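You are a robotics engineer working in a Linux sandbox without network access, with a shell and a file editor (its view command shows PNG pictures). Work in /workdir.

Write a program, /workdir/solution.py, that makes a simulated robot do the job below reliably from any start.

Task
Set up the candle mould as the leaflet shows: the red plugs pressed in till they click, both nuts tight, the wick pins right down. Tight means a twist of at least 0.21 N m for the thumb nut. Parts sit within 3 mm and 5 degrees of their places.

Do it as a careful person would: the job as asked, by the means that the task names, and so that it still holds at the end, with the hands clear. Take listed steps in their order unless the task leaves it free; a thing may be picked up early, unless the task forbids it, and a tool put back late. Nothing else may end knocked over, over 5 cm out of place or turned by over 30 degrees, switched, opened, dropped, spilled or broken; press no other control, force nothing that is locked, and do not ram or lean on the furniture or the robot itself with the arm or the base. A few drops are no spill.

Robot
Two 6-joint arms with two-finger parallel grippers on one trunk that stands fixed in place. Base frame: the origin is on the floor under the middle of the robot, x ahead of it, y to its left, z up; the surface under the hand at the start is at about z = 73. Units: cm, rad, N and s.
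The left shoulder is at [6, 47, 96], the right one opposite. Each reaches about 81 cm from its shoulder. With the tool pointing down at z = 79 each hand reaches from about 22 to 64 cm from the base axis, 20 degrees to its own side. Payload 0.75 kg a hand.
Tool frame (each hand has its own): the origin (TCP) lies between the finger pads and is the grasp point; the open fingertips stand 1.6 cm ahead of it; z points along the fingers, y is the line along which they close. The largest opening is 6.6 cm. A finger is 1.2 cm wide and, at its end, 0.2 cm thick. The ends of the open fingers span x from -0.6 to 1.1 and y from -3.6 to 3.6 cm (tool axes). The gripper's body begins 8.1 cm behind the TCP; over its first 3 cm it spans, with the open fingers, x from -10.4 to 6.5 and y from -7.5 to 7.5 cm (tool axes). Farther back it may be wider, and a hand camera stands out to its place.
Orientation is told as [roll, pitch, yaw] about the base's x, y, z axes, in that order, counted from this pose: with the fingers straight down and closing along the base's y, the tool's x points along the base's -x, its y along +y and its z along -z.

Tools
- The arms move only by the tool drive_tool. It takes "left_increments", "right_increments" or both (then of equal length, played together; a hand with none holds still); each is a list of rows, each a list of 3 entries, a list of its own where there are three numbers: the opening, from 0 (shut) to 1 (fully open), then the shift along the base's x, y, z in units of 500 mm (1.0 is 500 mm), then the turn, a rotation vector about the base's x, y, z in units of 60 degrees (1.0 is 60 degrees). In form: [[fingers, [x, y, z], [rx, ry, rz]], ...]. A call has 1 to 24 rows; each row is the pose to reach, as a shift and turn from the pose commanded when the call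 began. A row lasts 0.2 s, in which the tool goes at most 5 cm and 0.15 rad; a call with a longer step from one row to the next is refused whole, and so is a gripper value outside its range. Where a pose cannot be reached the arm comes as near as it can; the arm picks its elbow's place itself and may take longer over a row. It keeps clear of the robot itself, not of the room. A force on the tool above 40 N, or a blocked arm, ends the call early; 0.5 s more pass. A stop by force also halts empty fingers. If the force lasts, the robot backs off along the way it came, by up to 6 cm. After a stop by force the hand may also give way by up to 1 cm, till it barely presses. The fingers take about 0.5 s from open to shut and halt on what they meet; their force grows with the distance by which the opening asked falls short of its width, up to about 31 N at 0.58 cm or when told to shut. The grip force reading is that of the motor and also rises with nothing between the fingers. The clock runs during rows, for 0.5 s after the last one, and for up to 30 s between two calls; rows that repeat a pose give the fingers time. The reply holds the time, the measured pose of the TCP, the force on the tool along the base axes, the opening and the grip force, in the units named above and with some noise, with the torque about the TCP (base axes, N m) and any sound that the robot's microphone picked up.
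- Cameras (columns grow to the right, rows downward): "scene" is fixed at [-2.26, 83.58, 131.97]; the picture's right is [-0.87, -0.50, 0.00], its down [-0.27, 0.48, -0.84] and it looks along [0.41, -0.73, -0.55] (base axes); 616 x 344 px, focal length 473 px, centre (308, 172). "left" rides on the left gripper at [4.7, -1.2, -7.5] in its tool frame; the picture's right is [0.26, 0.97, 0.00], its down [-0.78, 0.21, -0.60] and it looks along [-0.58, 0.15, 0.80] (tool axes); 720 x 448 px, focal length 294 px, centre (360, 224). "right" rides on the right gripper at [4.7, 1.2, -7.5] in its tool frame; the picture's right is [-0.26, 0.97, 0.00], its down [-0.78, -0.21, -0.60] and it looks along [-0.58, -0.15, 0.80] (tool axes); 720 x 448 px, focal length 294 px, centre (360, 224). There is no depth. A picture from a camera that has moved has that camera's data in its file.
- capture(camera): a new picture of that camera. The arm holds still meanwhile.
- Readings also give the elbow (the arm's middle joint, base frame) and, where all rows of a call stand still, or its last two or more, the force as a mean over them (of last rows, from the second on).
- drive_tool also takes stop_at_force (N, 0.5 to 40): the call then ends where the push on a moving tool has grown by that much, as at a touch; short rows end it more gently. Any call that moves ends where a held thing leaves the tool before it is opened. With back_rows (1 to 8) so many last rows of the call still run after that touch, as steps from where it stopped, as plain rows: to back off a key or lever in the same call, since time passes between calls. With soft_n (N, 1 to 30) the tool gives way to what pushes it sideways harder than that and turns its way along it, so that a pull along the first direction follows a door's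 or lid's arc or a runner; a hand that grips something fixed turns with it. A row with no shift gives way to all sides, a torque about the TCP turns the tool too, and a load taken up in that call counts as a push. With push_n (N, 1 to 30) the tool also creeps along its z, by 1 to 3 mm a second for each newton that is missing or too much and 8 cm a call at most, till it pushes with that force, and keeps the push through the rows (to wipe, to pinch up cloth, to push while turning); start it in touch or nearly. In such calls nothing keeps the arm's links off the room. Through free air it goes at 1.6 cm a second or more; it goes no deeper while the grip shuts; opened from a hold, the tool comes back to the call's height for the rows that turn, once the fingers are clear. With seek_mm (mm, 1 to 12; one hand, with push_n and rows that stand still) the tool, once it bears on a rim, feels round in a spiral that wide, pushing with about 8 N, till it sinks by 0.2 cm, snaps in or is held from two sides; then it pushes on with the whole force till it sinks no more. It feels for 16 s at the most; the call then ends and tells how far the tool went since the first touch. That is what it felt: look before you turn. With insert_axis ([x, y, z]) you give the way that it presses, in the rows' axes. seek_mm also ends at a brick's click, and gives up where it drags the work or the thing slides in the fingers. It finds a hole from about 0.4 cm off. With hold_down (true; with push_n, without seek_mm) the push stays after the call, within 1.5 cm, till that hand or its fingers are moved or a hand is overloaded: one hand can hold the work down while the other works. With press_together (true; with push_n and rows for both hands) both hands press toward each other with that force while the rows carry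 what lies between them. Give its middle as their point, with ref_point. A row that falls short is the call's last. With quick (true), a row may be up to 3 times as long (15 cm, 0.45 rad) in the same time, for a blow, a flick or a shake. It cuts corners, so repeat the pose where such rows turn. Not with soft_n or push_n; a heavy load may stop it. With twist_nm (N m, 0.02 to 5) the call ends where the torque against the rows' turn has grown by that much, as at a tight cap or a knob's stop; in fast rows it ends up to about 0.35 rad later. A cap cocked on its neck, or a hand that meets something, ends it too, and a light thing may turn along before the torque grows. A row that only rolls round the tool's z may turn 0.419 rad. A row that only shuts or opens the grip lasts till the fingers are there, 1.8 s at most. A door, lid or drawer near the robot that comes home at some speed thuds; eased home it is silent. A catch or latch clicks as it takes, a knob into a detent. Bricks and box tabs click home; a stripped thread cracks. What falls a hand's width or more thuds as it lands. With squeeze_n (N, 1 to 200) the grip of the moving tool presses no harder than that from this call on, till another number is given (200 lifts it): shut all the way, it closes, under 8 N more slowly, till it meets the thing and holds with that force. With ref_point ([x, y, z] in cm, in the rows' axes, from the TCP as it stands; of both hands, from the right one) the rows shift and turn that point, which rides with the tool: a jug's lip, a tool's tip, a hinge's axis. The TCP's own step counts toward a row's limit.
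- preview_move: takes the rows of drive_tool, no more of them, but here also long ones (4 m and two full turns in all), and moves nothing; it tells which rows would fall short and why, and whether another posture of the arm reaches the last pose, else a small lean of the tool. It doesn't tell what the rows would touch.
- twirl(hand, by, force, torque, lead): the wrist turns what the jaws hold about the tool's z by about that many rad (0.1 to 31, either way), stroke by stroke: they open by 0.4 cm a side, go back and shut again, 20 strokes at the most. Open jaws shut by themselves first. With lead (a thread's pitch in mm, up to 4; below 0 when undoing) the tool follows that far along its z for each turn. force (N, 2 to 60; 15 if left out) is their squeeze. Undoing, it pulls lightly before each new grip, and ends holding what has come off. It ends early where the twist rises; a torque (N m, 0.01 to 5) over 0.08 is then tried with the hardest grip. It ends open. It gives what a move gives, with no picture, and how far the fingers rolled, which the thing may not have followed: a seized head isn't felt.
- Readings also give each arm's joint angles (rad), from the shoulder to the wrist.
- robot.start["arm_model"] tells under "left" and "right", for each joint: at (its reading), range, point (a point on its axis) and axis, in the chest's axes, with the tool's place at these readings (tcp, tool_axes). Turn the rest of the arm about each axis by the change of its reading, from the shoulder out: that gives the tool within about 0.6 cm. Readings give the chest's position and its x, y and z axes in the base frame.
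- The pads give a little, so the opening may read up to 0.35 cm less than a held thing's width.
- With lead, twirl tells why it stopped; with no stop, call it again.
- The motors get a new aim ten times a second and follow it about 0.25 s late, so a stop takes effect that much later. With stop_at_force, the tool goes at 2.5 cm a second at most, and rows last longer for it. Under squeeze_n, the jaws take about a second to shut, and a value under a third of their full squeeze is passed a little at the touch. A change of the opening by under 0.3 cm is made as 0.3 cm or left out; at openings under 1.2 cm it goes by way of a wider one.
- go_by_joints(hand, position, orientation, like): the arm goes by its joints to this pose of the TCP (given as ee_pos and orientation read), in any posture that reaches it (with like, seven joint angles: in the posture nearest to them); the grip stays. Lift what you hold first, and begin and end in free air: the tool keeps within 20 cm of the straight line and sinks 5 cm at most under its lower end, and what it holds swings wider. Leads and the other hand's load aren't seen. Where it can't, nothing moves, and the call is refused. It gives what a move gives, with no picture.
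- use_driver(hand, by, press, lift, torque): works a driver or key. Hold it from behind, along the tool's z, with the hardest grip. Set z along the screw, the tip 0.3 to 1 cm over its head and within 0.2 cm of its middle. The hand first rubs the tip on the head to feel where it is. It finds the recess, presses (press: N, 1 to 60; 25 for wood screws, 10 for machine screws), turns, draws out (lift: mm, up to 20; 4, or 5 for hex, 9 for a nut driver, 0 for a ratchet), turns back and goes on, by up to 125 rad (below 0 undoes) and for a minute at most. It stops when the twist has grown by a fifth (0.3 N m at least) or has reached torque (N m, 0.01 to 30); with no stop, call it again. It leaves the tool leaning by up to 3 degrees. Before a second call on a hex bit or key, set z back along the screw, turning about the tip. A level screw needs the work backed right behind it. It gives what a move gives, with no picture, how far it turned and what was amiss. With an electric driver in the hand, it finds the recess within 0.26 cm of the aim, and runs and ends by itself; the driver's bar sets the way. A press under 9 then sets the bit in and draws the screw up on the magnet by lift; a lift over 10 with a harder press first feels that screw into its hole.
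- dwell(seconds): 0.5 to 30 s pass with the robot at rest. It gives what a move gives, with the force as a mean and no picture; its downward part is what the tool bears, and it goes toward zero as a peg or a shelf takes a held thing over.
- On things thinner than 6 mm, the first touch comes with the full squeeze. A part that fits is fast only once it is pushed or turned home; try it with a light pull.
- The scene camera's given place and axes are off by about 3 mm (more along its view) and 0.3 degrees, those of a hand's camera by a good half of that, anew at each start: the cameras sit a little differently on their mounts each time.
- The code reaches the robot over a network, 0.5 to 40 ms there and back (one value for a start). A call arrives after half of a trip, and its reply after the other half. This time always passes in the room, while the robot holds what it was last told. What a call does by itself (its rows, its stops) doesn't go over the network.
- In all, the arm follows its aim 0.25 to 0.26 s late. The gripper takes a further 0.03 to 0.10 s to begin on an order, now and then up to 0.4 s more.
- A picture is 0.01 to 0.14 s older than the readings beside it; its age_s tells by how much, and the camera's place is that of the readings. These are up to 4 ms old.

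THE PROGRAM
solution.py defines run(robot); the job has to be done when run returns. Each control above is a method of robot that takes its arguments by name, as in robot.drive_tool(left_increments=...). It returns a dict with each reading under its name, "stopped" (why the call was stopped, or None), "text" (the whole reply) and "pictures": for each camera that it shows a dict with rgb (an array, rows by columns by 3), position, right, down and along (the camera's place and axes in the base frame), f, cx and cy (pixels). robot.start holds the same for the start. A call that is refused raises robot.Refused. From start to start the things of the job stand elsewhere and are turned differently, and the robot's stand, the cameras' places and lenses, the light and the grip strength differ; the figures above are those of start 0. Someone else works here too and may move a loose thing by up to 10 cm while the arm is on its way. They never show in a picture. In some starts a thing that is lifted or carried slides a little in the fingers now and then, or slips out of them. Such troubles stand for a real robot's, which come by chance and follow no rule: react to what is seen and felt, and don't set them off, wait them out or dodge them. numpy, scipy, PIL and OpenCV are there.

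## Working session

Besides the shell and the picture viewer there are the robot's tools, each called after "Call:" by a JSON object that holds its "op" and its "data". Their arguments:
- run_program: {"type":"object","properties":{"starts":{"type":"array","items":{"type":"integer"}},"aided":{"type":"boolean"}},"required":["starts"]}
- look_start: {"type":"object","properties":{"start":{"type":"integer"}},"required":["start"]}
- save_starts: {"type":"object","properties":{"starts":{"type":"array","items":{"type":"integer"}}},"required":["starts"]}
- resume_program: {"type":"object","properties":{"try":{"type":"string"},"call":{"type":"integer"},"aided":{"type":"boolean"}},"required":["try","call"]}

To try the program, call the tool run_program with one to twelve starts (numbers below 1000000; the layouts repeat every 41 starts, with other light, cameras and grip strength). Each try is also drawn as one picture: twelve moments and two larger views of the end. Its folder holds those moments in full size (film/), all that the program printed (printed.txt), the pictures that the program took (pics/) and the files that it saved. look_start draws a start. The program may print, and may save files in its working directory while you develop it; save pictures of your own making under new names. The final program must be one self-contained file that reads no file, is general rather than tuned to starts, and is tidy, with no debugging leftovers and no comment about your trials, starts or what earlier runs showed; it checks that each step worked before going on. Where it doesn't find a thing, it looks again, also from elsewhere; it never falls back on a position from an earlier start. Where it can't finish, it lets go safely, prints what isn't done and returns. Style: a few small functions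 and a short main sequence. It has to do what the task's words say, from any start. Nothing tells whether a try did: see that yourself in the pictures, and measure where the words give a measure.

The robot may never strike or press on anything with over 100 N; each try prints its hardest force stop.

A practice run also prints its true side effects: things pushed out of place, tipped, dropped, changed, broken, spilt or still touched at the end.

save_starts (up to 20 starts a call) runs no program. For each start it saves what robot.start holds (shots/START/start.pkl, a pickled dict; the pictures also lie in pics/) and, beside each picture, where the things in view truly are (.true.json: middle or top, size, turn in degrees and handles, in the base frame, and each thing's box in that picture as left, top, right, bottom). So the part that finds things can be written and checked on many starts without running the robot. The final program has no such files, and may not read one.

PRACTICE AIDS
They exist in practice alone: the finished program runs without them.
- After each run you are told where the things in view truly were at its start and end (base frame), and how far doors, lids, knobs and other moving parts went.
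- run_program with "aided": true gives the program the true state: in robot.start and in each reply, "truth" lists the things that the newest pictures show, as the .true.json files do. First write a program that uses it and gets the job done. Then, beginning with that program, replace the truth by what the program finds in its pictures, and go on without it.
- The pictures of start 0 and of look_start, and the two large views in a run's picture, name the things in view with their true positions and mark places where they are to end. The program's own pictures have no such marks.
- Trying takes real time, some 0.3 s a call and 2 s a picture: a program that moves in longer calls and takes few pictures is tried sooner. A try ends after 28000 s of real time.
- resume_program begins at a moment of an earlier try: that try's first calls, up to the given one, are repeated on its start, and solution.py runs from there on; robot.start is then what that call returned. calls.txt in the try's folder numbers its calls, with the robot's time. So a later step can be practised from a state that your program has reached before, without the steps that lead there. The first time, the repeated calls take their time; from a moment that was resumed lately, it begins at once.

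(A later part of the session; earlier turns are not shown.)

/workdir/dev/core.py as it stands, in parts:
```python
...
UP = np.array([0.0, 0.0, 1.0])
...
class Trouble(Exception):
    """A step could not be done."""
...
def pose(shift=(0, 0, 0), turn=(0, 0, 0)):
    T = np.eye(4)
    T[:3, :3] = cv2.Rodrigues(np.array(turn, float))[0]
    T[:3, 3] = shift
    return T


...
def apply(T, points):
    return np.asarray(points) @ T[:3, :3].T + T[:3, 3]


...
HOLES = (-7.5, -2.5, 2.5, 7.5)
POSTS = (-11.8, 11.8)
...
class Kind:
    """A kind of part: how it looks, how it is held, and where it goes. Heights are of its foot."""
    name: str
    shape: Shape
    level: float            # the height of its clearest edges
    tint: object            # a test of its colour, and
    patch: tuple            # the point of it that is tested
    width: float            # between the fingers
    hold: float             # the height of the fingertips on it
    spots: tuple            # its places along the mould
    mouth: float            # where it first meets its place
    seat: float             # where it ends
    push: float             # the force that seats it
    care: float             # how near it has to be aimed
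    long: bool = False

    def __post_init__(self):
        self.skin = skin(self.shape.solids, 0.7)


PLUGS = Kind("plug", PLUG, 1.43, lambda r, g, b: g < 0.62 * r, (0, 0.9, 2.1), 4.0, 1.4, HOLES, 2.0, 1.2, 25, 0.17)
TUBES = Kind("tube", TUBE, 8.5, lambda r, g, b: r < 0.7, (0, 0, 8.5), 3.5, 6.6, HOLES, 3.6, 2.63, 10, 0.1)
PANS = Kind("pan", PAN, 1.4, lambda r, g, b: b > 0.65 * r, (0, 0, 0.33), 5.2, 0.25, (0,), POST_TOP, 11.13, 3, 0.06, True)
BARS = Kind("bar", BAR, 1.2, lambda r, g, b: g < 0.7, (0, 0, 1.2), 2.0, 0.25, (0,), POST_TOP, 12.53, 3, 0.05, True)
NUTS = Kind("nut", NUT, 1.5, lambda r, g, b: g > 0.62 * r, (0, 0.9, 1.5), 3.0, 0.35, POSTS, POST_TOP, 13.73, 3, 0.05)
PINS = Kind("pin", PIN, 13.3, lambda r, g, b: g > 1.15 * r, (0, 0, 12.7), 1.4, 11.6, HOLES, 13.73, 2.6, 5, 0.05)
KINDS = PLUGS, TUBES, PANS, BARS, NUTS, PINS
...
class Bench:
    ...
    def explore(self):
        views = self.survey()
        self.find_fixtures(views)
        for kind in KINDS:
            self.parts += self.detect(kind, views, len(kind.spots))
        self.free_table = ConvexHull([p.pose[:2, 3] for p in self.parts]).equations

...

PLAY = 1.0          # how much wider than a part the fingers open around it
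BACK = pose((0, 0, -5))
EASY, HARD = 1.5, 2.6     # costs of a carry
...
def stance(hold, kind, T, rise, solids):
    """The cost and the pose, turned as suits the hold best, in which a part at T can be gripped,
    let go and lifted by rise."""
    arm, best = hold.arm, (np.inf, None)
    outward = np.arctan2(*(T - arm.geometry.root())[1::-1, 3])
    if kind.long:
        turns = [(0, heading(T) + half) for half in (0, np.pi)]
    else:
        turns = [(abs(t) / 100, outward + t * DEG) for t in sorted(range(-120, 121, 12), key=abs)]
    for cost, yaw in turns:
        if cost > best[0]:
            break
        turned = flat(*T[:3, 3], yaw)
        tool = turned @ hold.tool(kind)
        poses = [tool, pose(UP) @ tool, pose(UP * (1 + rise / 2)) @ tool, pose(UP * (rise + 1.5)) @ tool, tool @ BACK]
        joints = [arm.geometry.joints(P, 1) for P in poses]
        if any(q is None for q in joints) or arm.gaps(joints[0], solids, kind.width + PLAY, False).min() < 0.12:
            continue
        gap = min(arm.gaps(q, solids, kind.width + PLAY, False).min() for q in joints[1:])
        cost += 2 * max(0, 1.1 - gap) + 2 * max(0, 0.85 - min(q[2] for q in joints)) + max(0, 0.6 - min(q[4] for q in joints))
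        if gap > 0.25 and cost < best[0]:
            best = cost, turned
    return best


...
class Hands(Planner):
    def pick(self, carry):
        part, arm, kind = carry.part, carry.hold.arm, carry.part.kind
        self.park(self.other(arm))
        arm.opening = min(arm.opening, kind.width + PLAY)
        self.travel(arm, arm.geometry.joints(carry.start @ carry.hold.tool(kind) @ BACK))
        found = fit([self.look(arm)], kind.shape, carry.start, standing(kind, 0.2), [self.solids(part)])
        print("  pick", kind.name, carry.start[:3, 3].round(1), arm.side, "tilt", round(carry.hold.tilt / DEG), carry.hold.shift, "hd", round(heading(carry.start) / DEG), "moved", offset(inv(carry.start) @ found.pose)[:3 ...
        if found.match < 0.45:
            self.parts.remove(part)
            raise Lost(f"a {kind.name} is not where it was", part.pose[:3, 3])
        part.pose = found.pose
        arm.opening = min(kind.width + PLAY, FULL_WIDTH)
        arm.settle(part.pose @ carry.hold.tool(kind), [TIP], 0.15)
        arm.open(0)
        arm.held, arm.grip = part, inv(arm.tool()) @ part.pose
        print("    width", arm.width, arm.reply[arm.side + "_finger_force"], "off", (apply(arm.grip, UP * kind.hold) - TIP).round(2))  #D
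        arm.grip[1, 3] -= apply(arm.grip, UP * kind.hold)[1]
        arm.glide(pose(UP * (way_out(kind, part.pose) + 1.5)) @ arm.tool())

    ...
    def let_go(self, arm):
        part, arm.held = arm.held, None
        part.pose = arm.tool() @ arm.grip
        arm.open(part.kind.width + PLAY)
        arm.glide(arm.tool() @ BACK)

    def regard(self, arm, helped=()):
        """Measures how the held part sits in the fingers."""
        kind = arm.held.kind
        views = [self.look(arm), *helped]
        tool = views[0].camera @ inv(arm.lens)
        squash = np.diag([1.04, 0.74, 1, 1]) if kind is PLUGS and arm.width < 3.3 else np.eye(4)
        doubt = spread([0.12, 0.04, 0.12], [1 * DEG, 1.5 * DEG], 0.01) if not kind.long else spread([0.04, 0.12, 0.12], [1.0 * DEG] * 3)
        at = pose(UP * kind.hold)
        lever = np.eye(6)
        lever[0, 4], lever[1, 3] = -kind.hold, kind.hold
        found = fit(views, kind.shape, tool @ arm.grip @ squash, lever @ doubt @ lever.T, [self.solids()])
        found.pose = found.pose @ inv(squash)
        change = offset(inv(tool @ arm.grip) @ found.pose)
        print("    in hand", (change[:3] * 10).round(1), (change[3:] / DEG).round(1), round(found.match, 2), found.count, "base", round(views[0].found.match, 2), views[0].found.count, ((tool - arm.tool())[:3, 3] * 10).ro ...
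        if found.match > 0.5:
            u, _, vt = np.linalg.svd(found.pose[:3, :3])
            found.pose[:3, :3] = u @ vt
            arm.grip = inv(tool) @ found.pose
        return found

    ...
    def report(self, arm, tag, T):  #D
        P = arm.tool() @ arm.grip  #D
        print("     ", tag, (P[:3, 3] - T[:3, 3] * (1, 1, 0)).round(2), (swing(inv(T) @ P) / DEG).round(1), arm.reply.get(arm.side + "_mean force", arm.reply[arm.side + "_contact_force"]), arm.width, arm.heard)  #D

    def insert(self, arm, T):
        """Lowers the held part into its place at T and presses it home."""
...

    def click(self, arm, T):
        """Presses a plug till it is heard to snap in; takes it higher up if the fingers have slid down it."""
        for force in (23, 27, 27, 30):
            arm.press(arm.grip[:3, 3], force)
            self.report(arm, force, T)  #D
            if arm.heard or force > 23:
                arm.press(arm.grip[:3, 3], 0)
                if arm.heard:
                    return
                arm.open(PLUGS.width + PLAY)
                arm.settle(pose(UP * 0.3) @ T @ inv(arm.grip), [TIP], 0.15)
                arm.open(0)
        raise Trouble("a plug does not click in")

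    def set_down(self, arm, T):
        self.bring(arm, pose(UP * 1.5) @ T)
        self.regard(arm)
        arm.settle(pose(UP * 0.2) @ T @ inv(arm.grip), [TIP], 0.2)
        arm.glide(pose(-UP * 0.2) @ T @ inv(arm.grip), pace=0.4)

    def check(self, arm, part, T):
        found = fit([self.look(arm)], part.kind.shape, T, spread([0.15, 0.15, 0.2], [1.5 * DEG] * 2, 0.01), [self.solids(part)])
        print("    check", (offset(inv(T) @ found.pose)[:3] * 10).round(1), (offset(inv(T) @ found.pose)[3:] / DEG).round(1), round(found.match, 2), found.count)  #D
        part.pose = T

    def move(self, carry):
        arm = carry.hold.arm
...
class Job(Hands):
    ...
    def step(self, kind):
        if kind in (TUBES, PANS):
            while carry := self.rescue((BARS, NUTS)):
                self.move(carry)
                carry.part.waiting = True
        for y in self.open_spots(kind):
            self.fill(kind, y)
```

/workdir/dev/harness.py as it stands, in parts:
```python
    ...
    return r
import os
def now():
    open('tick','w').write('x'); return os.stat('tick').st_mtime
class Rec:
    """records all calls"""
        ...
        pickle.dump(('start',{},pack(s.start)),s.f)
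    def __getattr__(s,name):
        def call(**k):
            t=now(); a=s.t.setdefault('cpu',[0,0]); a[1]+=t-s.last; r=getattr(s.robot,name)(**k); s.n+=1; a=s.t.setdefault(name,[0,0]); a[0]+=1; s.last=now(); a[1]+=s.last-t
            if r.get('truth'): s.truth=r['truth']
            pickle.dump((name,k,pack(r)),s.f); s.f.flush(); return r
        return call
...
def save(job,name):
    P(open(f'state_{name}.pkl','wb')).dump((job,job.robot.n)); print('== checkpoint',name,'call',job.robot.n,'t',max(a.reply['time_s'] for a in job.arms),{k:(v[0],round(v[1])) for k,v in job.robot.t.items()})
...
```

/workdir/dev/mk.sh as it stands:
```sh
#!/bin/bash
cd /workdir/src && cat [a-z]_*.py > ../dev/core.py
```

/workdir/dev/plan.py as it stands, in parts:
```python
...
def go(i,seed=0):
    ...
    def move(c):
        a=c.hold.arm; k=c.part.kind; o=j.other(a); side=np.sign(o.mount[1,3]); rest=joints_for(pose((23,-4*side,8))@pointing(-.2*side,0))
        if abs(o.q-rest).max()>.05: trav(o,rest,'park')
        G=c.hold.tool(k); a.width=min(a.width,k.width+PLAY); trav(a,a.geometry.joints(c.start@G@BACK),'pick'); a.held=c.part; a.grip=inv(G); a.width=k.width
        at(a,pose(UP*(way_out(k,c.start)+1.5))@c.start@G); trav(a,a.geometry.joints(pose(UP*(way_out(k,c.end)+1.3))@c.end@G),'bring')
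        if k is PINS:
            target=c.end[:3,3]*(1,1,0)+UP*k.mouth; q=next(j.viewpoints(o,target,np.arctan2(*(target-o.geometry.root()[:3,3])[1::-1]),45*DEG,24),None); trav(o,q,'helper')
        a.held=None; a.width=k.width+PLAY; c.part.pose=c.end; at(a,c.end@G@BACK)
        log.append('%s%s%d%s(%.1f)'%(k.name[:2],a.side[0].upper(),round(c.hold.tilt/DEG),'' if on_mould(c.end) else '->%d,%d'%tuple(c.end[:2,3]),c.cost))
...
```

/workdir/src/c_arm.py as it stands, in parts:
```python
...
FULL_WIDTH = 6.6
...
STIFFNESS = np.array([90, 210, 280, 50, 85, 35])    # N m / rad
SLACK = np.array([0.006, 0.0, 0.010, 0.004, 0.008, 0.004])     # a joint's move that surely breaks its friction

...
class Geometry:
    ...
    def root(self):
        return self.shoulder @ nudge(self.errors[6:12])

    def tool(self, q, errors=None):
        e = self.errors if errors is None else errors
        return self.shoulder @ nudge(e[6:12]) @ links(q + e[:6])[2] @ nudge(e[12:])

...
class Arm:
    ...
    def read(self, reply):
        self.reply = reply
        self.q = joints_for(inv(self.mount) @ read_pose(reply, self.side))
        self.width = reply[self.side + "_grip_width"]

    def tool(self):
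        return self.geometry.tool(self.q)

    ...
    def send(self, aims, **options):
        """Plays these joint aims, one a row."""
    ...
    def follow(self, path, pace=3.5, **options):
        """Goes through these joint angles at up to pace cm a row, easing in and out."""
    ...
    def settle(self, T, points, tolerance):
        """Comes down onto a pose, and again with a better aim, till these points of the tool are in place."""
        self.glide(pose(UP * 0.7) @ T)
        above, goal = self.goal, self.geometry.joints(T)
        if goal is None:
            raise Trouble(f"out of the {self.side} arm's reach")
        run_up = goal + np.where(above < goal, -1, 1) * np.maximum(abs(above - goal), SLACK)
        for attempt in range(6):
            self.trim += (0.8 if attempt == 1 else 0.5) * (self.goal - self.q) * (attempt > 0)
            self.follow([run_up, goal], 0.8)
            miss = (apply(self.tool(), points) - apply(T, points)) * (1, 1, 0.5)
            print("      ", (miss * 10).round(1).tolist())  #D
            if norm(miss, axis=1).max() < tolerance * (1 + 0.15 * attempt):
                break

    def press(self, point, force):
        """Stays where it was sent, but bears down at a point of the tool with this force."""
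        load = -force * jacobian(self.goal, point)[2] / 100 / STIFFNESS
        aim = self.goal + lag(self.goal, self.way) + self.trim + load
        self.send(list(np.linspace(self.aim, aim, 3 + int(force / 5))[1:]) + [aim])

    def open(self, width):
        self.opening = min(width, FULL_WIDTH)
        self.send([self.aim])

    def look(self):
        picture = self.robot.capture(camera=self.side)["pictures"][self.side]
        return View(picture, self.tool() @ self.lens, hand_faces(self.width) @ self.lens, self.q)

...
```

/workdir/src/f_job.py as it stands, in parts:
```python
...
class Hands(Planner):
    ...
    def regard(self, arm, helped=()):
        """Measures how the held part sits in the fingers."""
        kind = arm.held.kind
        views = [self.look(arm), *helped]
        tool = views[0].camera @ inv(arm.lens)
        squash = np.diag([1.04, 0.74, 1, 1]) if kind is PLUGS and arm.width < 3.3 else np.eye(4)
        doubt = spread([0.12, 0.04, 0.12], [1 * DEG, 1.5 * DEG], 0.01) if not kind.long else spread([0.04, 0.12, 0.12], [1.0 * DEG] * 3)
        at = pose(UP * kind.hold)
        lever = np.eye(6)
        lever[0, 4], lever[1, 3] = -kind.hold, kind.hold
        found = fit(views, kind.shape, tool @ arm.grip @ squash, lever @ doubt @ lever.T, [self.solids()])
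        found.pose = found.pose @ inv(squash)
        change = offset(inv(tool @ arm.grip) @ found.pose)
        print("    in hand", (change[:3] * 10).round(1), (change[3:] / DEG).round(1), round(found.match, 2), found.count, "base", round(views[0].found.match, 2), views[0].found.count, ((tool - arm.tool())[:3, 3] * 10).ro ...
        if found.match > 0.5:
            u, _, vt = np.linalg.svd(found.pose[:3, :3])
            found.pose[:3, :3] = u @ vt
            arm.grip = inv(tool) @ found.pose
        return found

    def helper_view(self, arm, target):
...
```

Call:
{"op": "run_program", "data": {"starts": [0,1,2], "aided": true}}

```text
start 0: the program ran to its end; ended at 108 s after 59 calls; force stops 0; side effects: none; picture: runs/017_start0/film.png
truly, at the start (base frame, cm): pouring pan middle [31.5, 11.0, 73.7], turned -97.0 degrees; wick bar middle [44.0, 12.5, 73.6], turned 92.0 degrees; mould tube middle [45.5, -23.8, 77.2], turned 6.0 degrees; wick pin middle [58.2, -9.5, 80.0], turned -90.0 degrees; mould tube middle [49.3, -15.2, 77.2], turned 97.0 degrees; wick pin middle [58.2, -12.9, 80.0], turned -90.0 degrees; wick pin middle [58.2, -16.3, 80.0], turned -90.0 degrees; mould tube middle [56.8, 13.0, 77.2], turned -106.0 degrees; wick pin middle [58.2, -19.7, 80.0], turned -90.0 degrees; rubber plug middle [32.9, 40.2, 74.2], turned -1.0 degrees; rubber plug middle [30.2, 31.3, 74.2], turned -100.0 degrees; rubber plug middle [50.0, 32.2, 74.2], turned 154.0 degrees; rubber plug middle [40.4, 33.9, 74.2], turned -95.0 degrees; thumb nut middle [59.5, 41.8, 73.7], turned -148.0 degrees; thumb nut middle [56.2, 29.2, 73.7], turned -164.0 degrees; green gift box left lid wing middle [33.0, -64.6, 73.1], turned to 0.0 degrees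 (shut 90.0, open 0.0)
truly, at the end (base frame, cm): pouring pan middle [31.5, 11.0, 73.7], turned -97.0 degrees; wick bar middle [44.0, 12.5, 73.6], turned 92.0 degrees; mould tube middle [45.5, -23.8, 77.2], turned 6.0 degrees; mould tube middle [49.3, -15.2, 77.2], turned 97.0 degrees; mould tube middle [33.0, -19.9, 77.2], turned 145.0 degrees; mould tube middle [56.8, 13.0, 77.2], turned -106.0 degrees; wick pin middle [58.2, -19.7, 80.0], turned -90.0 degrees; rubber plug middle [32.9, 40.2, 74.2], turned -1.0 degrees; rubber plug middle [30.2, 31.3, 74.2], turned -100.0 degrees; rubber plug middle [50.0, 32.2, 74.2], turned 154.0 degrees; rubber plug middle [40.4, 33.9, 74.2], turned -95.0 degrees; thumb nut middle [59.5, 41.8, 73.7], turned -148.0 degrees; thumb nut middle [56.2, 29.2, 73.7], turned -164.0 degrees; green gift box left lid wing middle [33.0, -64.6, 73.1], turned to 0.0 degrees (shut 90.0, open 0.0); green gift box left back ear middle [31.9, -73.8, 73.1], turned to 0.0 degrees (shut 90.0, open 0.0); green gift box lid middle [43.0, -64.9, 73.1], turned to -0.0 degrees (shut 90.0, open 0.0)
truly, parts that move: green gift box left lid wing turns from 90 (shut) to 0 (open) degrees: 0 at the start, 0 to 0 on the way, 0 at the end; green gift box left back ear turns from 90 (shut) to 0 (open) degrees: 0 at the start, 0 to 0 on the way, 0 at the end; green gift box lid turns from 90 (shut) to 0 (open) degrees: -0 at the start, -0 to -0 on the way, -0 at the end
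2 [ 1  1  1  1 -1 -1]
a [-1.5 -2.7  4.2 -0.4 -6.5  0.7] [1.5 2.9 3.5 1.8 2.3 1.9] [0.76, 0.59, 0.6]
b [-1.2  0.4  1.9  2.  -2.6 -1.8] [2.  2.2 3.  2.8 4.  2.5] [0.57, 0.67, 0.77]
c [-0.8  0.1 -2.9 -0.9  1.6  2.2] [2.5 1.2 2.7 2.6 3.6 3.7] [0.75, 0.51, 0.77]
d [-0.7  0.3 -1.   0.2 -1.4  2. ] [0.8 2.3 3.4 0.9 2.4 1.2] [0.35, 0.52, 0.55]
e [-2.1 -0.7  0.4  0.  -3.   0.9] [2.1 0.9 2.4 1.5 3.5 3.3] [0.62, 0.5, 0.42]
f [-0.9 -0.7  1.4  1.3 -2.2 -1.8] [1.7 2.4 2.  1.9 3.3 2.4] [0.52, 0.88, 0.96]
g [-0.9 -1.6  1.1  0.1 -2.3  2.2] [1.6 2.6 2.6 2.3 1.9 2.9] [0.73, 0.5, 0.45]
h [ 0.  -3.   0.8  0.7 -0.6  1.8] [3.2 3.2 3.6 2.1 3.6 2.6] [1.33, 0.63, 0.71]

start 1: the program ran to its end; ended at 110 s after 60 calls; force stops 0; side effects: none; picture: runs/017_start1/film.png
truly, at the start (base frame, cm): pouring pan middle [32.3, -9.2, 73.7], turned -84.0 degrees; wick bar middle [40.1, -19.8, 73.6], turned -85.0 degrees; mould tube middle [55.9, -5.1, 77.2], turned 173.0 degrees; wick pin middle [58.2, -29.5, 80.0], turned -90.0 degrees; mould tube middle [43.8, -41.6, 77.2], turned 135.0 degrees; wick pin middle [58.2, -32.9, 80.0], turned -90.0 degrees; mould tube middle [34.5, -36.3, 77.2], turned -7.0 degrees; wick pin middle [58.2, -36.3, 80.0], turned -90.0 degrees; mould tube middle [49.3, -33.1, 77.2], turned 24.0 degrees; wick pin middle [58.2, -39.7, 80.0], turned -90.0 degrees; rubber plug middle [35.2, 18.3, 74.2], turned -76.0 degrees; rubber plug middle [31.5, 10.8, 74.2], turned -100.0 degrees; rubber plug middle [47.8, 18.2, 74.2], turned 113.0 degrees; rubber plug middle [42.2, 5.4, 74.2], turned 3.0 degrees; thumb nut middle [62.1, 17.8, 73.7], turned 163.0 degrees; thumb nut middle [56.4, 8.9, 73.7], turned -51.0 degrees
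truly, at the end (base frame, cm): pouring pan middle [32.3, -9.2, 73.7], turned -84.0 degrees; wick bar middle [40.1, -19.8, 73.6], turned -85.0 degrees; mould tube middle [55.9, -5.1, 77.2], turned 173.0 degrees; wick pin middle [58.2, -29.5, 80.0], turned -90.0 degrees; mould tube middle [43.8, -41.6, 77.2], turned 135.0 degrees; wick pin middle [58.2, -32.9, 80.0], turned -90.0 degrees; mould tube middle [34.5, -36.3, 77.2], turned -7.0 degrees; wick pin middle [58.2, -36.3, 80.0], turned -90.0 degrees; mould tube middle [49.3, -33.1, 77.2], turned 24.0 degrees; wick pin middle [58.2, -39.7, 80.0], turned -90.0 degrees; rubber plug middle [35.2, 18.3, 74.2], turned -76.0 degrees; rubber plug middle [31.5, 10.8, 74.2], turned -100.0 degrees; rubber plug middle [47.8, 18.2, 74.2], turned 113.0 degrees; rubber plug middle [42.2, 5.4, 74.2], turned 3.0 degrees; thumb nut middle [62.1, 17.8, 73.7], turned 163.0 degrees; thumb nut middle [56.4, 8.9, 73.7], turned -51.0 degrees
1 [ 1  1  1 -1 -1 -1]
a [ 1.2 -2.2  2.7  0.6 -2.9  1.9] [1.6 3.3 5.2 3.9 1.8 2.9] [1.08, 0.99, 0.34]
b [-0.3 -1.3  2.   0.1  0.   3.8] [1.  1.5 4.5 1.5 4.1 1.9] [0.88, 0.83, 1.3]
c [-0.4 -5.4  7.3  1.2 -3.   0.5] [4.1 3.  6.3 4.5 5.8 7.5] [1.44, 0.96, 0.96]
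d [-0.8 -4.   5.6  1.4 -3.7  0.4] [1.  2.  4.1 1.4 4.6 3. ] [0.79, 0.95, 1.6]
e [-0.8 -2.4  3.3  0.4 -3.9  2.6] [2.1 1.5 4.3 3.5 2.9 3.3] [0.75, 0.71, 0.92]
f [-0.3 -2.8  4.2  0.  -2.   2.2] [1.6 3.4 2.4 0.9 2.9 2.9] [0.48, 0.91, 1.38]
g [-0.1 -4.3  5.4  0.8 -2.7  0.2] [2.8 5.5 6.8 2.3 4.4 2.8] [1.06, 1.73, 0.95]
h [ 3.4 -6.2  8.1 -0.3 -5.5  2.8] [3.  6.  8.2 2.2 5.6 4.9] [1.19, 1.64, 1.08]

start 2: the program ran to its end; ended at 110 s after 60 calls; force stops 0; side effects: none; picture: runs/017_start2/film.png
truly, at the start (base frame, cm): pouring pan middle [29.4, -10.4, 73.7], turned -95.0 degrees; wick bar middle [37.4, -12.3, 73.6], turned -94.0 degrees; mould tube middle [36.4, -33.0, 77.2], turned -47.0 degrees; wick pin middle [53.2, -24.5, 80.0], turned -90.0 degrees; mould tube middle [45.7, -42.4, 77.2], turned -138.0 degrees; wick pin middle [53.2, -27.9, 80.0], turned -90.0 degrees; mould tube middle [46.5, -33.6, 77.2], turned 174.0 degrees; wick pin middle [53.2, -31.3, 80.0], turned -90.0 degrees; mould tube middle [51.6, -13.3, 77.2], turned -38.0 degrees; wick pin middle [53.2, -34.7, 80.0], turned -90.0 degrees; rubber plug middle [28.1, 22.0, 74.2], turned 19.0 degrees; rubber plug middle [32.0, 7.7, 74.2], turned -77.0 degrees; rubber plug middle [35.7, 22.0, 74.2], turned 72.0 degrees; rubber plug middle [32.3, 15.7, 74.2], turned -86.0 degrees; thumb nut middle [49.3, 22.0, 73.7], turned 171.0 degrees; thumb nut middle [53.3, 14.8, 73.7], turned 153.0 degrees
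truly, at the end (base frame, cm): pouring pan middle [29.4, -10.4, 73.7], turned -95.0 degrees; wick bar middle [37.4, -12.3, 73.6], turned -94.0 degrees; mould tube middle [36.4, -33.0, 77.2], turned -47.0 degrees; wick pin middle [53.2, -24.5, 80.0], turned -90.0 degrees; mould tube middle [45.7, -42.4, 77.2], turned -138.0 degrees; wick pin middle [53.2, -27.9, 80.0], turned -90.0 degrees; mould tube middle [46.5, -33.6, 77.2], turned 174.0 degrees; wick pin middle [53.2, -31.3, 80.0], turned -90.0 degrees; mould tube middle [51.6, -13.3, 77.2], turned -38.0 degrees; wick pin middle [53.2, -34.7, 80.0], turned -90.0 degrees; rubber plug middle [28.1, 22.0, 74.2], turned 19.0 degrees; rubber plug middle [32.0, 7.7, 74.2], turned -77.0 degrees; rubber plug middle [35.7, 22.0, 74.2], turned 72.0 degrees; rubber plug middle [32.3, 15.7, 74.2], turned -86.0 degrees; thumb nut middle [49.3, 22.0, 73.7], turned 171.0 degrees; thumb nut middle [53.3, 14.8, 73.7], turned 153.0 degrees
3 [-1  1  1 -1 -1  1]
a [-1.4 -0.8  1.3  0.7 -2.5 -0.5] [0.7 3.  1.9 0.9 0.7 2.5] [0.41, 0.47, 0.92]
b [-0.5 -1.5  3.1 -0.5 -2.9 -0.1] [2.2 1.2 2.7 3.4 2.9 4.6] [0.77, 0.68, 0.67]
c [-0.8 -2.1  3.1 -1.3 -2.3  0.4] [1.2 2.1 2.7 1.7 2.9 3.4] [0.64, 0.62, 0.77]
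d [-0.4 -1.6  2.2  0.8 -1.9 -1.9] [1.5 1.6 2.6 2.4 1.9 2.8] [0.53, 0.41, 0.83]
e [ 0.7 -0.9  2.  -0.2 -2.1 -0.7] [1.1 1.7 3.7 1.8 2.6 2.6] [0.37, 0.57, 0.76]
f [ 0.2 -1.6  1.1  0.3 -0.4 -0.5] [0.8 0.9 2.2 2.7 2.1 2.5] [0.4, 0.29, 0.44]
g [-1.2 -2.   1.3 -0.6 -1.1 -0.5] [2.  2.6 4.8 2.4 5.  3.6] [0.54, 0.64, 0.5]
h [-4.7 -0.3 -1.   0.7 -0.7 -3.8] [1.5 2.9 4.4 1.4 3.6 2.8] [0.73, 0.76, 1.52]
```

```bash
cd /workdir/src; python3 - <<'E'
import re
def sub(f,a,b,n=1):
    s=open(f).read(); assert a in s,(f,a); open(f,'w').write(s.replace(a,b) if n==0 else s.replace(a,b,n))
sub('c_arm.py','SLACK = np.array([0.006, 0.0, 0.010, 0.004, 0.008, 0.004])','SLACK = np.array([0.010, 0.0, 0.012, 0.008, 0.010, 0.008])')
sub('c_arm.py','''        for attempt in range(6):
            self.trim += (0.8 if attempt == 1 else 0.5) * (self.goal - self.q) * (attempt > 0)
            self.follow([run_up, goal], 0.8)
            miss = (apply(self.tool(), points) - apply(T, points)) * (1, 1, 0.5)
            print("      ", (miss * 10).round(1).tolist())  #D
            if norm(miss, axis=1).max() < tolerance * (1 + 0.15 * attempt):
                break
''','''        log = []  #D
        for attempt in range(1, 7):
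            self.follow([run_up, goal], 0.3)
            miss = norm((apply(self.tool(), points) - apply(T, points)) * (1, 1, 0.5), axis=1).max()
            log.append(round(float(miss) * 10, 1))  #D
            if miss < tolerance * (0.9 + 0.1 * attempt) or attempt == 6:
                break
            self.trim += (self.goal - self.q) / (attempt + 0.4)
        print("       settle", log)  #D
''')
sub('c_arm.py','''    def look(self):
        picture''','''    def close(self, force):
        self.opening = 0
        self.send([self.aim], squeeze_n=force)

    def look(self):
        picture''')
sub('d_bench.py','''    width: float            # between the fingers
''','''    width: float            # between the fingers
    span: float             # how far they open around it
    squeeze: float          # how hard they hold it
''')
sub('d_bench.py','4.0, 1.4, HOLES, 2.0','2.9, 3.6, 12, 1.55, HOLES, 2.0')
sub('d_bench.py','3.5, 6.6, HOLES','3.5, 4.4, 30, 6.6, HOLES')
sub('d_bench.py','5.2, 0.25, (0,)','5.2, 6.2, 30, 0.25, (0,)')
sub('d_bench.py','2.0, 0.25, (0,)','2.0, 3.0, 30, 0.25, (0,)')
sub('d_bench.py','3.0, 0.35, POSTS','3.0, 4.0, 15, 0.35, POSTS')
sub('d_bench.py','1.4, 11.6, HOLES','1.4, 2.4, 30, 11.6, HOLES')
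sub('e_plan.py','PLAY = 1.0          # how much wider than a part the fingers open around it\n','')
sub('e_plan.py','kind.width + PLAY','kind.span',0)
sub('f_job.py','min(kind.width + PLAY, FULL_WIDTH)','kind.span')
sub('f_job.py','part.kind.width + PLAY','part.kind.span')
sub('f_job.py','arm.opening = min(arm.opening, kind.width + PLAY)','arm.opening = kind.span')
sub('f_job.py','''        arm.opening = kind.span
        arm.settle(part''','''        arm.settle(part''')
sub('f_job.py','''        arm.open(0)
        arm.held''','''        arm.close(kind.squeeze)
        arm.held''')
sub('f_job.py','''        squash = np.diag([1.04, 0.74, 1, 1]) if kind is PLUGS and arm.width < 3.3 else np.eye(4)
''','''        give = max(0, 1 - (arm.width + 0.1) / kind.width) * (kind is PLUGS)
        squash = np.diag([1 + give / 6, 1 - give, 1, 1])
''')
sub('f_job.py','''        at = pose(UP * kind.hold)
''','')
s=open('f_job.py').read()
a=s.index('    def click'); b=s.index('    def set_down')
s=s[:a]+'''    def click(self, arm, T):
        """Presses a plug till it is heard to snap in."""
        for force in (22, 26, 30):
            arm.press(arm.grip[:3, 3], force)
            self.report(arm, force, T)  #D
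            if arm.heard:
                break
        arm.press(arm.grip[:3, 3], 0)
        if not arm.heard:
            raise Trouble("a plug does not click in")

'''+s[b:]
s=s.replace('''        P = arm.tool() @ arm.grip  #D
''','''        P = arm.tool() @ arm.grip  #D
        if getattr(self.robot, "truth", None) and tag == "probe": self.robot.tell(self, arm, P)  #D
''')
s=s.replace('''        part.pose = T

''','''        if getattr(self.robot, "truth", None): self.robot.tell(self, None, T, part.kind)  #D
        part.pose = T

''')
open('f_job.py','w').write(s)
E
cd ../dev; sed -i 's/k.width+PLAY/k.span/g' plan.py; python3 - <<'E'
s=open('harness.py').read()
s=s.replace('''    def __getattr__(s,name):
        def call(**k):
            t=now()''','''    def tell(s,j,arm,P,kind=None):
        kind=kind or arm.held.kind; name,h={'plug':('rubber plug',1.2),'tube':('mould tube',4.25),'pan':('pouring pan',.7),'bar':('wick bar',.6),'nut':('thumb nut',.75),'pin':('wick pin',6.5)}[kind.name]
        a=j.arms[0]; o=(a.mount[:3,3]-a.geometry.root()[:3,3]); o=np.array([round((o[0]-.2)/5)*5+.2,round(o[1]/5)*5,73])
        c=core.apply(P,(0,0,h)); t=[x for x in s.truth if x['name']==name]
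        if not t: return
        x=min(t,key=lambda x:np.linalg.norm(np.array(x['centre'])-o-c)); print('         true',(np.array(x['centre'])-o-(0,0,h)).round(1),x['yaw'],x['tilt'])
    def __getattr__(s,name):
        def call(**k):
            t=now()''',1)
s=s.replace("import os\ndef now","import os,core\ndef now")
open('harness.py','w').write(s)
E
./mk.sh; cat > ../solution.py <<'E'
import os
for v in ('OMP_NUM_THREADS','OPENBLAS_NUM_THREADS'): os.environ[v]='1'
import sys; sys.path.insert(0,'/workdir/dev')
from core import *
from harness import *
cv2.setNumThreads(1)
def run(robot):
    r=Rec(robot); so=sys.stdout; sys.stdout=open('log.txt','w',buffering=1)
    try:
        j=Job(r); j.explore(); save(j,'explored')
        for k in KINDS[:4]:
            j.step(k); save(j,k.name)
    except Trouble as e:
        print('TROUBLE',e); print('TROUBLE',e,file=so); save(j,'trouble')
    finally: sys.stdout=so
E
python3 plan.py "[0]"; grep -n "tell\|truth" core.py | head
```

```text
   (made up tube )
0 (50, 10) 18s plL28(0.7) plL10(0.2) plL10(0.7) plL35(1.3) baL0->-10,6(1.8) tuL10(0.7) tuR50(1.5) tuR35(1.2) tuR50(1.3) paL10(0.1) baL42(1.2) nuL28(0.7) nuL0(0.0) piR35(1.3) piL28(0.5) piR66(1.9) piR50(1.3) piR35(1.0)
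337:    weight: np.ndarray      # what the pictures alone tell about the pose: normal matrix ...
1043:        """A carry that takes a part to a station; suits tells what the next step from there would cost."""
1179:        if getattr(self.robot, "truth", None) and tag == "probe": self.robot.tell(self, arm, P)  #D
1231:        if getattr(self.robot, "truth", None): self.robot.tell(self, None, T, part.kind)  #D
```

```bash
cd /workdir/src; python3 - <<'E'
s=open('f_job.py').read()
s=s.replace('''        if getattr(self.robot, "truth", None) and tag == "probe": self.robot.tell(self, arm, P)  #D
''','')
s=s.replace('''            arm.grip = inv(tool) @ found.pose
''','''            arm.grip = inv(tool) @ found.pose
        if getattr(self.robot, "truth", None): self.robot.tell(self, arm, tool @ arm.grip)  #D
''')
open('f_job.py','w').write(s)
s=open('../dev/harness.py').read()
s=s.replace("print('         true',(np.array(x['centre'])-o-(0,0,h)).round(1),x['yaw'],x['tilt'])","print('         true-est',((np.array(x['centre'])-o-c)*10).round(1),x['yaw'],x['tilt'])")
open('../dev/harness.py','w').write(s)
E
../dev/mk.sh
```

```text
(no output)
```

Call:
{"op": "run_program", "data": {"starts": [0,1,2,3,12,19], "aided": true}}

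```text
start 0: the program ran to its end; ended at 222 s after 116 calls; force stops 0; side effects: none; picture: runs/018_start0/film.png
truly, at the start (base frame, cm): pouring pan middle [31.5, 11.0, 73.7], turned -97.0 degrees; wick bar middle [44.0, 12.5, 73.6], turned 92.0 degrees; mould tube middle [45.5, -23.8, 77.2], turned 6.0 degrees; wick pin middle [58.2, -9.5, 80.0], turned -90.0 degrees; mould tube middle [49.3, -15.2, 77.2], turned 97.0 degrees; wick pin middle [58.2, -12.9, 80.0], turned -90.0 degrees; wick pin middle [58.2, -16.3, 80.0], turned -90.0 degrees; mould tube middle [56.8, 13.0, 77.2], turned -106.0 degrees; wick pin middle [58.2, -19.7, 80.0], turned -90.0 degrees; rubber plug middle [32.9, 40.2, 74.2], turned -1.0 degrees; rubber plug middle [30.2, 31.3, 74.2], turned -100.0 degrees; rubber plug middle [50.0, 32.2, 74.2], turned 154.0 degrees; rubber plug middle [40.4, 33.9, 74.2], turned -95.0 degrees; thumb nut middle [59.5, 41.8, 73.7], turned -148.0 degrees; thumb nut middle [56.2, 29.2, 73.7], turned -164.0 degrees; green gift box left lid wing middle [33.0, -64.6, 73.1], turned to 0.0 degrees (shut 90.0, open 0.0)
truly, at the end (base frame, cm): pouring pan middle [31.5, 11.0, 73.7], turned -97.0 degrees; wick bar middle [44.0, 12.5, 73.6], turned 92.0 degrees; wick pin middle [58.2, -9.5, 80.0], turned -90.0 degrees; mould tube middle [49.3, -15.2, 77.2], turned 97.0 degrees; mould tube middle [33.0, -19.9, 77.2], turned 145.0 degrees; mould tube middle [56.8, 13.0, 77.2], turned -106.0 degrees; rubber plug middle [32.9, 40.2, 74.2], turned -1.0 degrees; rubber plug middle [50.2, 12.5, 75.4], turned -93.0 degrees; rubber plug middle [50.2, 2.5, 75.4], turned 179.0 degrees; rubber plug middle [50.2, 7.5, 75.4], turned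 -117.0 degrees; thumb nut middle [59.5, 41.8, 73.7], turned -148.0 degrees; thumb nut middle [56.2, 29.2, 73.7], turned -164.0 degrees; mould leaflet middle [71.6, 8.0, 86.3], turned -90.0 degrees; tea packet middle [33.7, -39.0, 73.9], turned -90.0 degrees; balm tin middle [32.7, -49.5, 73.9], turned -90.0 degrees; wrapped soap middle [41.7, -48.5, 73.9], turned -90.0 degrees
truly, parts that move: green gift box left lid wing turns from 90 (shut) to 0 (open) degrees: 0 at the start, 0 to 0 on the way, 0 at the end
TROUBLE stopped in row 3 (left hand): the held thing left the tool; the commanded pose is now the measured one

start 1: the program ran to its end; ended at 536 s after 305 calls; force stops 0; side effects: none; picture: runs/018_start1/film.png
truly, at the start (base frame, cm): pouring pan middle [32.3, -9.2, 73.7], turned -84.0 degrees; wick bar middle [40.1, -19.8, 73.6], turned -85.0 degrees; mould tube middle [55.9, -5.1, 77.2], turned 173.0 degrees; wick pin middle [58.2, -29.5, 80.0], turned -90.0 degrees; mould tube middle [43.8, -41.6, 77.2], turned 135.0 degrees; wick pin middle [58.2, -32.9, 80.0], turned -90.0 degrees; mould tube middle [34.5, -36.3, 77.2], turned -7.0 degrees; wick pin middle [58.2, -36.3, 80.0], turned -90.0 degrees; mould tube middle [49.3, -33.1, 77.2], turned 24.0 degrees; wick pin middle [58.2, -39.7, 80.0], turned -90.0 degrees; rubber plug middle [35.2, 18.3, 74.2], turned -76.0 degrees; rubber plug middle [31.5, 10.8, 74.2], turned -100.0 degrees; rubber plug middle [47.8, 18.2, 74.2], turned 113.0 degrees; rubber plug middle [42.2, 5.4, 74.2], turned 3.0 degrees; thumb nut middle [62.1, 17.8, 73.7], turned 163.0 degrees; thumb nut middle [56.4, 8.9, 73.7], turned -51.0 degrees
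truly, at the end (base frame, cm): pouring pan middle [50.2, -10.0, 84.8], turned -90.0 degrees; wick bar middle [50.3, -10.0, 86.6], turned -90.0 degrees; mould tube middle [50.2, -2.5, 79.8], turned 178.0 degrees; wick pin middle [58.2, -29.5, 80.0], turned -90.0 degrees; mould tube middle [50.2, -17.5, 79.8], turned -175.0 degrees; wick pin middle [58.2, -32.9, 80.0], turned -90.0 degrees; mould tube middle [50.2, -12.5, 79.8], turned 22.0 degrees; wick pin middle [58.2, -36.3, 80.0], turned -90.0 degrees; mould tube middle [50.2, -7.5, 79.8], turned 61.0 degrees; wick pin middle [58.2, -39.7, 80.0], turned -90.0 degrees; rubber plug middle [50.2, -2.5, 75.4], turned -81.0 degrees; rubber plug middle [50.2, -12.5, 75.4], turned -175.0 degrees; rubber plug middle [50.2, -7.5, 75.4], turned 84.0 degrees; rubber plug middle [50.2, -17.5, 75.4], turned -77.0 degrees; thumb nut middle [62.1, 17.8, 73.7], turned 163.0 degrees; thumb nut middle [56.4, 8.9, 73.7], turned -51.0 degrees

start 2: the program ran to its end; ended at 546 s after 301 calls; force stops 0; side effects: none; picture: runs/018_start2/film.png
truly, at the start (base frame, cm): pouring pan middle [29.4, -10.4, 73.7], turned -95.0 degrees; wick bar middle [37.4, -12.3, 73.6], turned -94.0 degrees; mould tube middle [36.4, -33.0, 77.2], turned -47.0 degrees; wick pin middle [53.2, -24.5, 80.0], turned -90.0 degrees; mould tube middle [45.7, -42.4, 77.2], turned -138.0 degrees; wick pin middle [53.2, -27.9, 80.0], turned -90.0 degrees; mould tube middle [46.5, -33.6, 77.2], turned 174.0 degrees; wick pin middle [53.2, -31.3, 80.0], turned -90.0 degrees; mould tube middle [51.6, -13.3, 77.2], turned -38.0 degrees; wick pin middle [53.2, -34.7, 80.0], turned -90.0 degrees; rubber plug middle [28.1,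 22.0, 74.2], turned 19.0 degrees; rubber plug middle [32.0, 7.7, 74.2], turned -77.0 degrees; rubber plug middle [35.7, 22.0, 74.2], turned 72.0 degrees; rubber plug middle [32.3, 15.7, 74.2], turned -86.0 degrees; thumb nut middle [49.3, 22.0, 73.7], turned 171.0 degrees; thumb nut middle [53.3, 14.8, 73.7], turned 153.0 degrees
truly, at the end (base frame, cm): pouring pan middle [45.2, -5.0, 84.8], turned 90.0 degrees; wick bar middle [37.4, -3.3, 73.6], turned -94.0 degrees; mould tube middle [45.2, -2.5, 79.8], turned -23.0 degrees; wick pin middle [53.2, -24.5, 80.0], turned -90.0 degrees; mould tube middle [45.2, -12.5, 79.8], turned -91.0 degrees; wick pin middle [53.2, -27.9, 80.0], turned -90.0 degrees; mould tube middle [45.2, -7.5, 79.8], turned -159.0 degrees; wick pin middle [53.2, -31.3, 80.0], turned -90.0 degrees; mould tube middle [45.2, 2.5, 79.8], turned -108.0 degrees; wick pin middle [53.2, -34.7, 80.0], turned -90.0 degrees; rubber plug middle [45.2, 2.5, 75.4], turned 116.0 degrees; rubber plug middle [45.2, -7.5, 75.4], turned -81.0 degrees; rubber plug middle [45.2, -2.5, 75.4], turned 87.0 degrees; rubber plug middle [45.2, -12.5, 75.4], turned -103.0 degrees; thumb nut middle [49.3, 22.0, 73.7], turned 171.0 degrees; thumb nut middle [53.3, 14.8, 73.7], turned 153.0 degrees
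TROUBLE no way to bring a bar to its place

start 3: the program ran to its end; ended at 429 s after 232 calls; force stops 0; side effects: none; picture: runs/018_start3/film.png
truly, at the start (base frame, cm): wick bar middle [34.2, -9.3, 73.6], turned 85.0 degrees; mould tube middle [33.1, -37.0, 77.2], turned 147.0 degrees; wick pin middle [48.2, -24.5, 80.0], turned -90.0 degrees; mould tube middle [32.0, -28.1, 77.2], turned -74.0 degrees; wick pin middle [48.2, -27.9, 80.0], turned -90.0 degrees; mould tube middle [45.8, -18.5, 77.2], turned -29.0 degrees; wick pin middle [48.2, -31.3, 80.0], turned -90.0 degrees; mould tube middle [43.2, -39.9, 77.2], turned -122.0 degrees; wick pin middle [48.2, -34.7, 80.0], turned -90.0 degrees; rubber plug middle [33.8, 20.9, 74.2], turned -5.0 degrees; rubber plug middle [34.5, 9.0, 74.2], turned -88.0 degrees; thumb nut middle [45.6, 7.6, 73.7], turned 127.0 degrees; thumb nut middle [47.6, 15.4, 73.7], turned 136.0 degrees; mould leaflet middle [62.0, 3.0, 86.3], turned -89.0 degrees; beeswax tealight middle [32.7, -54.5, 73.8], turned -90.0 degrees; tea packet middle [23.7, -54.0, 73.9], turned -90.0 degrees
truly, at the end (base frame, cm): wick bar middle [32.5, -27.0, 73.6], turned 90.0 degrees; mould tube middle [40.2, -7.4, 79.9], turned -172.0 degrees; wick pin middle [48.2, -24.5, 80.0], turned -90.0 degrees; mould tube middle [40.2, -2.5, 79.9], turned -56.0 degrees; wick pin middle [48.2, -27.9, 80.0], turned -90.0 degrees; mould tube middle [40.2, 2.5, 79.9], turned -81.0 degrees; wick pin middle [48.2, -31.3, 80.0], turned -90.0 degrees; mould tube middle [40.2, -12.6, 79.9], turned -77.0 degrees; wick pin middle [48.2, -34.7, 80.0], turned -90.0 degrees; rubber plug middle [40.2, -2.5, 75.4], turned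 135.0 degrees; rubber plug middle [40.2, 2.5, 75.4], turned 55.0 degrees; rubber plug middle [40.2, -7.5, 75.4], turned -55.0 degrees; rubber plug middle [40.2, -12.5, 75.4], turned -138.0 degrees; thumb nut middle [45.6, 7.6, 73.7], turned 127.0 degrees; thumb nut middle [47.6, 15.4, 73.7], turned 136.0 degrees; beeswax tealight middle [32.7, -54.5, 73.8], turned -90.0 degrees
TROUBLE no way to bring a pan to its place

start 12: the program ran to its end; ended at 657 s after 343 calls; force stops 0; side effects: none; picture: runs/018_start12/film.png
truly, at the start (base frame, cm): pouring pan middle [36.7, -13.3, 73.7], turned -84.0 degrees; wick bar middle [46.8, -7.1, 73.6], turned -86.0 degrees; mould tube middle [60.7, -16.7, 77.2], turned -94.0 degrees; wick pin middle [63.2, -24.5, 80.0], turned -90.0 degrees; mould tube middle [45.0, -41.7, 77.2], turned -113.0 degrees; wick pin middle [63.2, -27.9, 80.0], turned -90.0 degrees; mould tube middle [49.6, -33.7, 77.2], turned -61.0 degrees; wick pin middle [63.2, -31.3, 80.0], turned -90.0 degrees; mould tube middle [36.4, -36.6, 77.2], turned -41.0 degrees; wick pin middle [63.2, -34.7, 80.0], turned -90.0 degrees; rubber plug middle [37.6, 24.4, 74.2], turned -58.0 degrees; rubber plug middle [40.1, 16.4, 74.2], turned -113.0 degrees; rubber plug middle [51.9, 15.7, 74.2], turned -90.0 degrees; rubber plug middle [46.2, 15.0, 74.2], turned -90.0 degrees; thumb nut middle [71.1, 22.7, 73.7], turned 38.0 degrees; thumb nut middle [39.7, 6.5, 73.7], turned 124.0 degrees
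truly, at the end (base frame, cm): pouring pan middle [55.2, -5.1, 84.8], turned 90.0 degrees; wick bar middle [55.3, -4.9, 86.1], turned 90.0 degrees; mould tube middle [55.2, -12.5, 79.8], turned -89.0 degrees; mould tube middle [55.2, -7.5, 79.8], turned -82.0 degrees; mould tube middle [55.2, 2.5, 79.8], turned 3.0 degrees; mould tube middle [55.2, -2.5, 79.8], turned 30.0 degrees; rubber plug middle [55.2, 2.5, 75.4], turned -4.0 degrees; rubber plug middle [55.2, -2.5, 75.4], turned -139.0 degrees; rubber plug middle [55.2, -7.5, 75.4], turned -166.0 degrees; rubber plug middle [55.2, -12.5, 75.4], turned -165.0 degrees; thumb nut middle [71.1, 22.7, 73.7], turned 38.0 degrees; thumb nut middle [39.7, 6.5, 73.7], turned 124.0 degrees; mould leaflet middle [78.5, -8.5, 86.3], turned -90.0 degrees

start 19: the program ran to its end; ended at 443 s after 248 calls; force stops 0; side effects: mould tube3 is still touched; picture: runs/018_start19/film.png
truly, at the start (base frame, cm): pouring pan middle [29.2, 10.4, 73.7], turned -88.0 degrees; wick bar middle [38.2, 8.3, 73.6], turned 87.0 degrees; mould tube middle [38.7, -11.8, 77.2], turned -94.0 degrees; wick pin middle [53.2, -9.5, 80.0], turned -90.0 degrees; mould tube middle [45.0, -26.5, 77.2], turned -168.0 degrees; wick pin middle [53.2, -12.9, 80.0], turned -90.0 degrees; mould tube middle [50.7, 18.4, 77.2], turned 69.0 degrees; wick pin middle [53.2, -16.3, 80.0], turned -90.0 degrees; mould tube middle [45.9, -10.9, 77.2], turned -150.0 degrees; wick pin middle [53.2, -19.7, 80.0], turned -90.0 degrees; rubber plug middle [31.0, 36.5, 74.2], turned -106.0 degrees; rubber plug middle [31.4, 28.8, 74.2], turned -102.0 degrees; rubber plug middle [38.6, 34.9, 74.2], turned -87.0 degrees; rubber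 plug middle [40.7, 28.3, 74.2], turned -150.0 degrees; thumb nut middle [48.0, 33.1, 73.7], turned 57.0 degrees; thumb nut middle [49.6, 25.7, 73.7], turned -7.0 degrees
truly, at the end (base frame, cm): pouring pan middle [29.2, 10.4, 73.7], turned -88.0 degrees; wick bar middle [35.2, 16.1, 73.6], turned -90.0 degrees; mould tube middle [38.7, -11.8, 77.2], turned -94.0 degrees; wick pin middle [53.2, -9.5, 80.0], turned -90.0 degrees; mould tube middle [45.0, -26.5, 77.2], turned -168.0 degrees; wick pin middle [53.2, -12.9, 80.0], turned -90.0 degrees; mould tube middle [45.2, 17.5, 79.9], turned 100.0 degrees; wick pin middle [53.2, -16.3, 80.0], turned -90.0 degrees; mould tube middle [45.2, 12.4, 79.9], turned -107.0 degrees; wick pin middle [53.2, -19.7, 80.0], turned -90.0 degrees; rubber plug middle [45.2, 17.5, 75.4], turned -124.0 degrees; rubber plug middle [45.2, 7.5, 75.4], turned -112.0 degrees; rubber plug middle [45.2, 12.5, 75.4], turned -109.0 degrees; rubber plug middle [45.2, 2.5, 75.4], turned 144.0 degrees; thumb nut middle [48.0, 33.1, 73.7], turned 57.0 degrees; thumb nut middle [49.6, 25.7, 73.7], turned -7.0 degrees
TROUBLE a tube does not go into its place
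```

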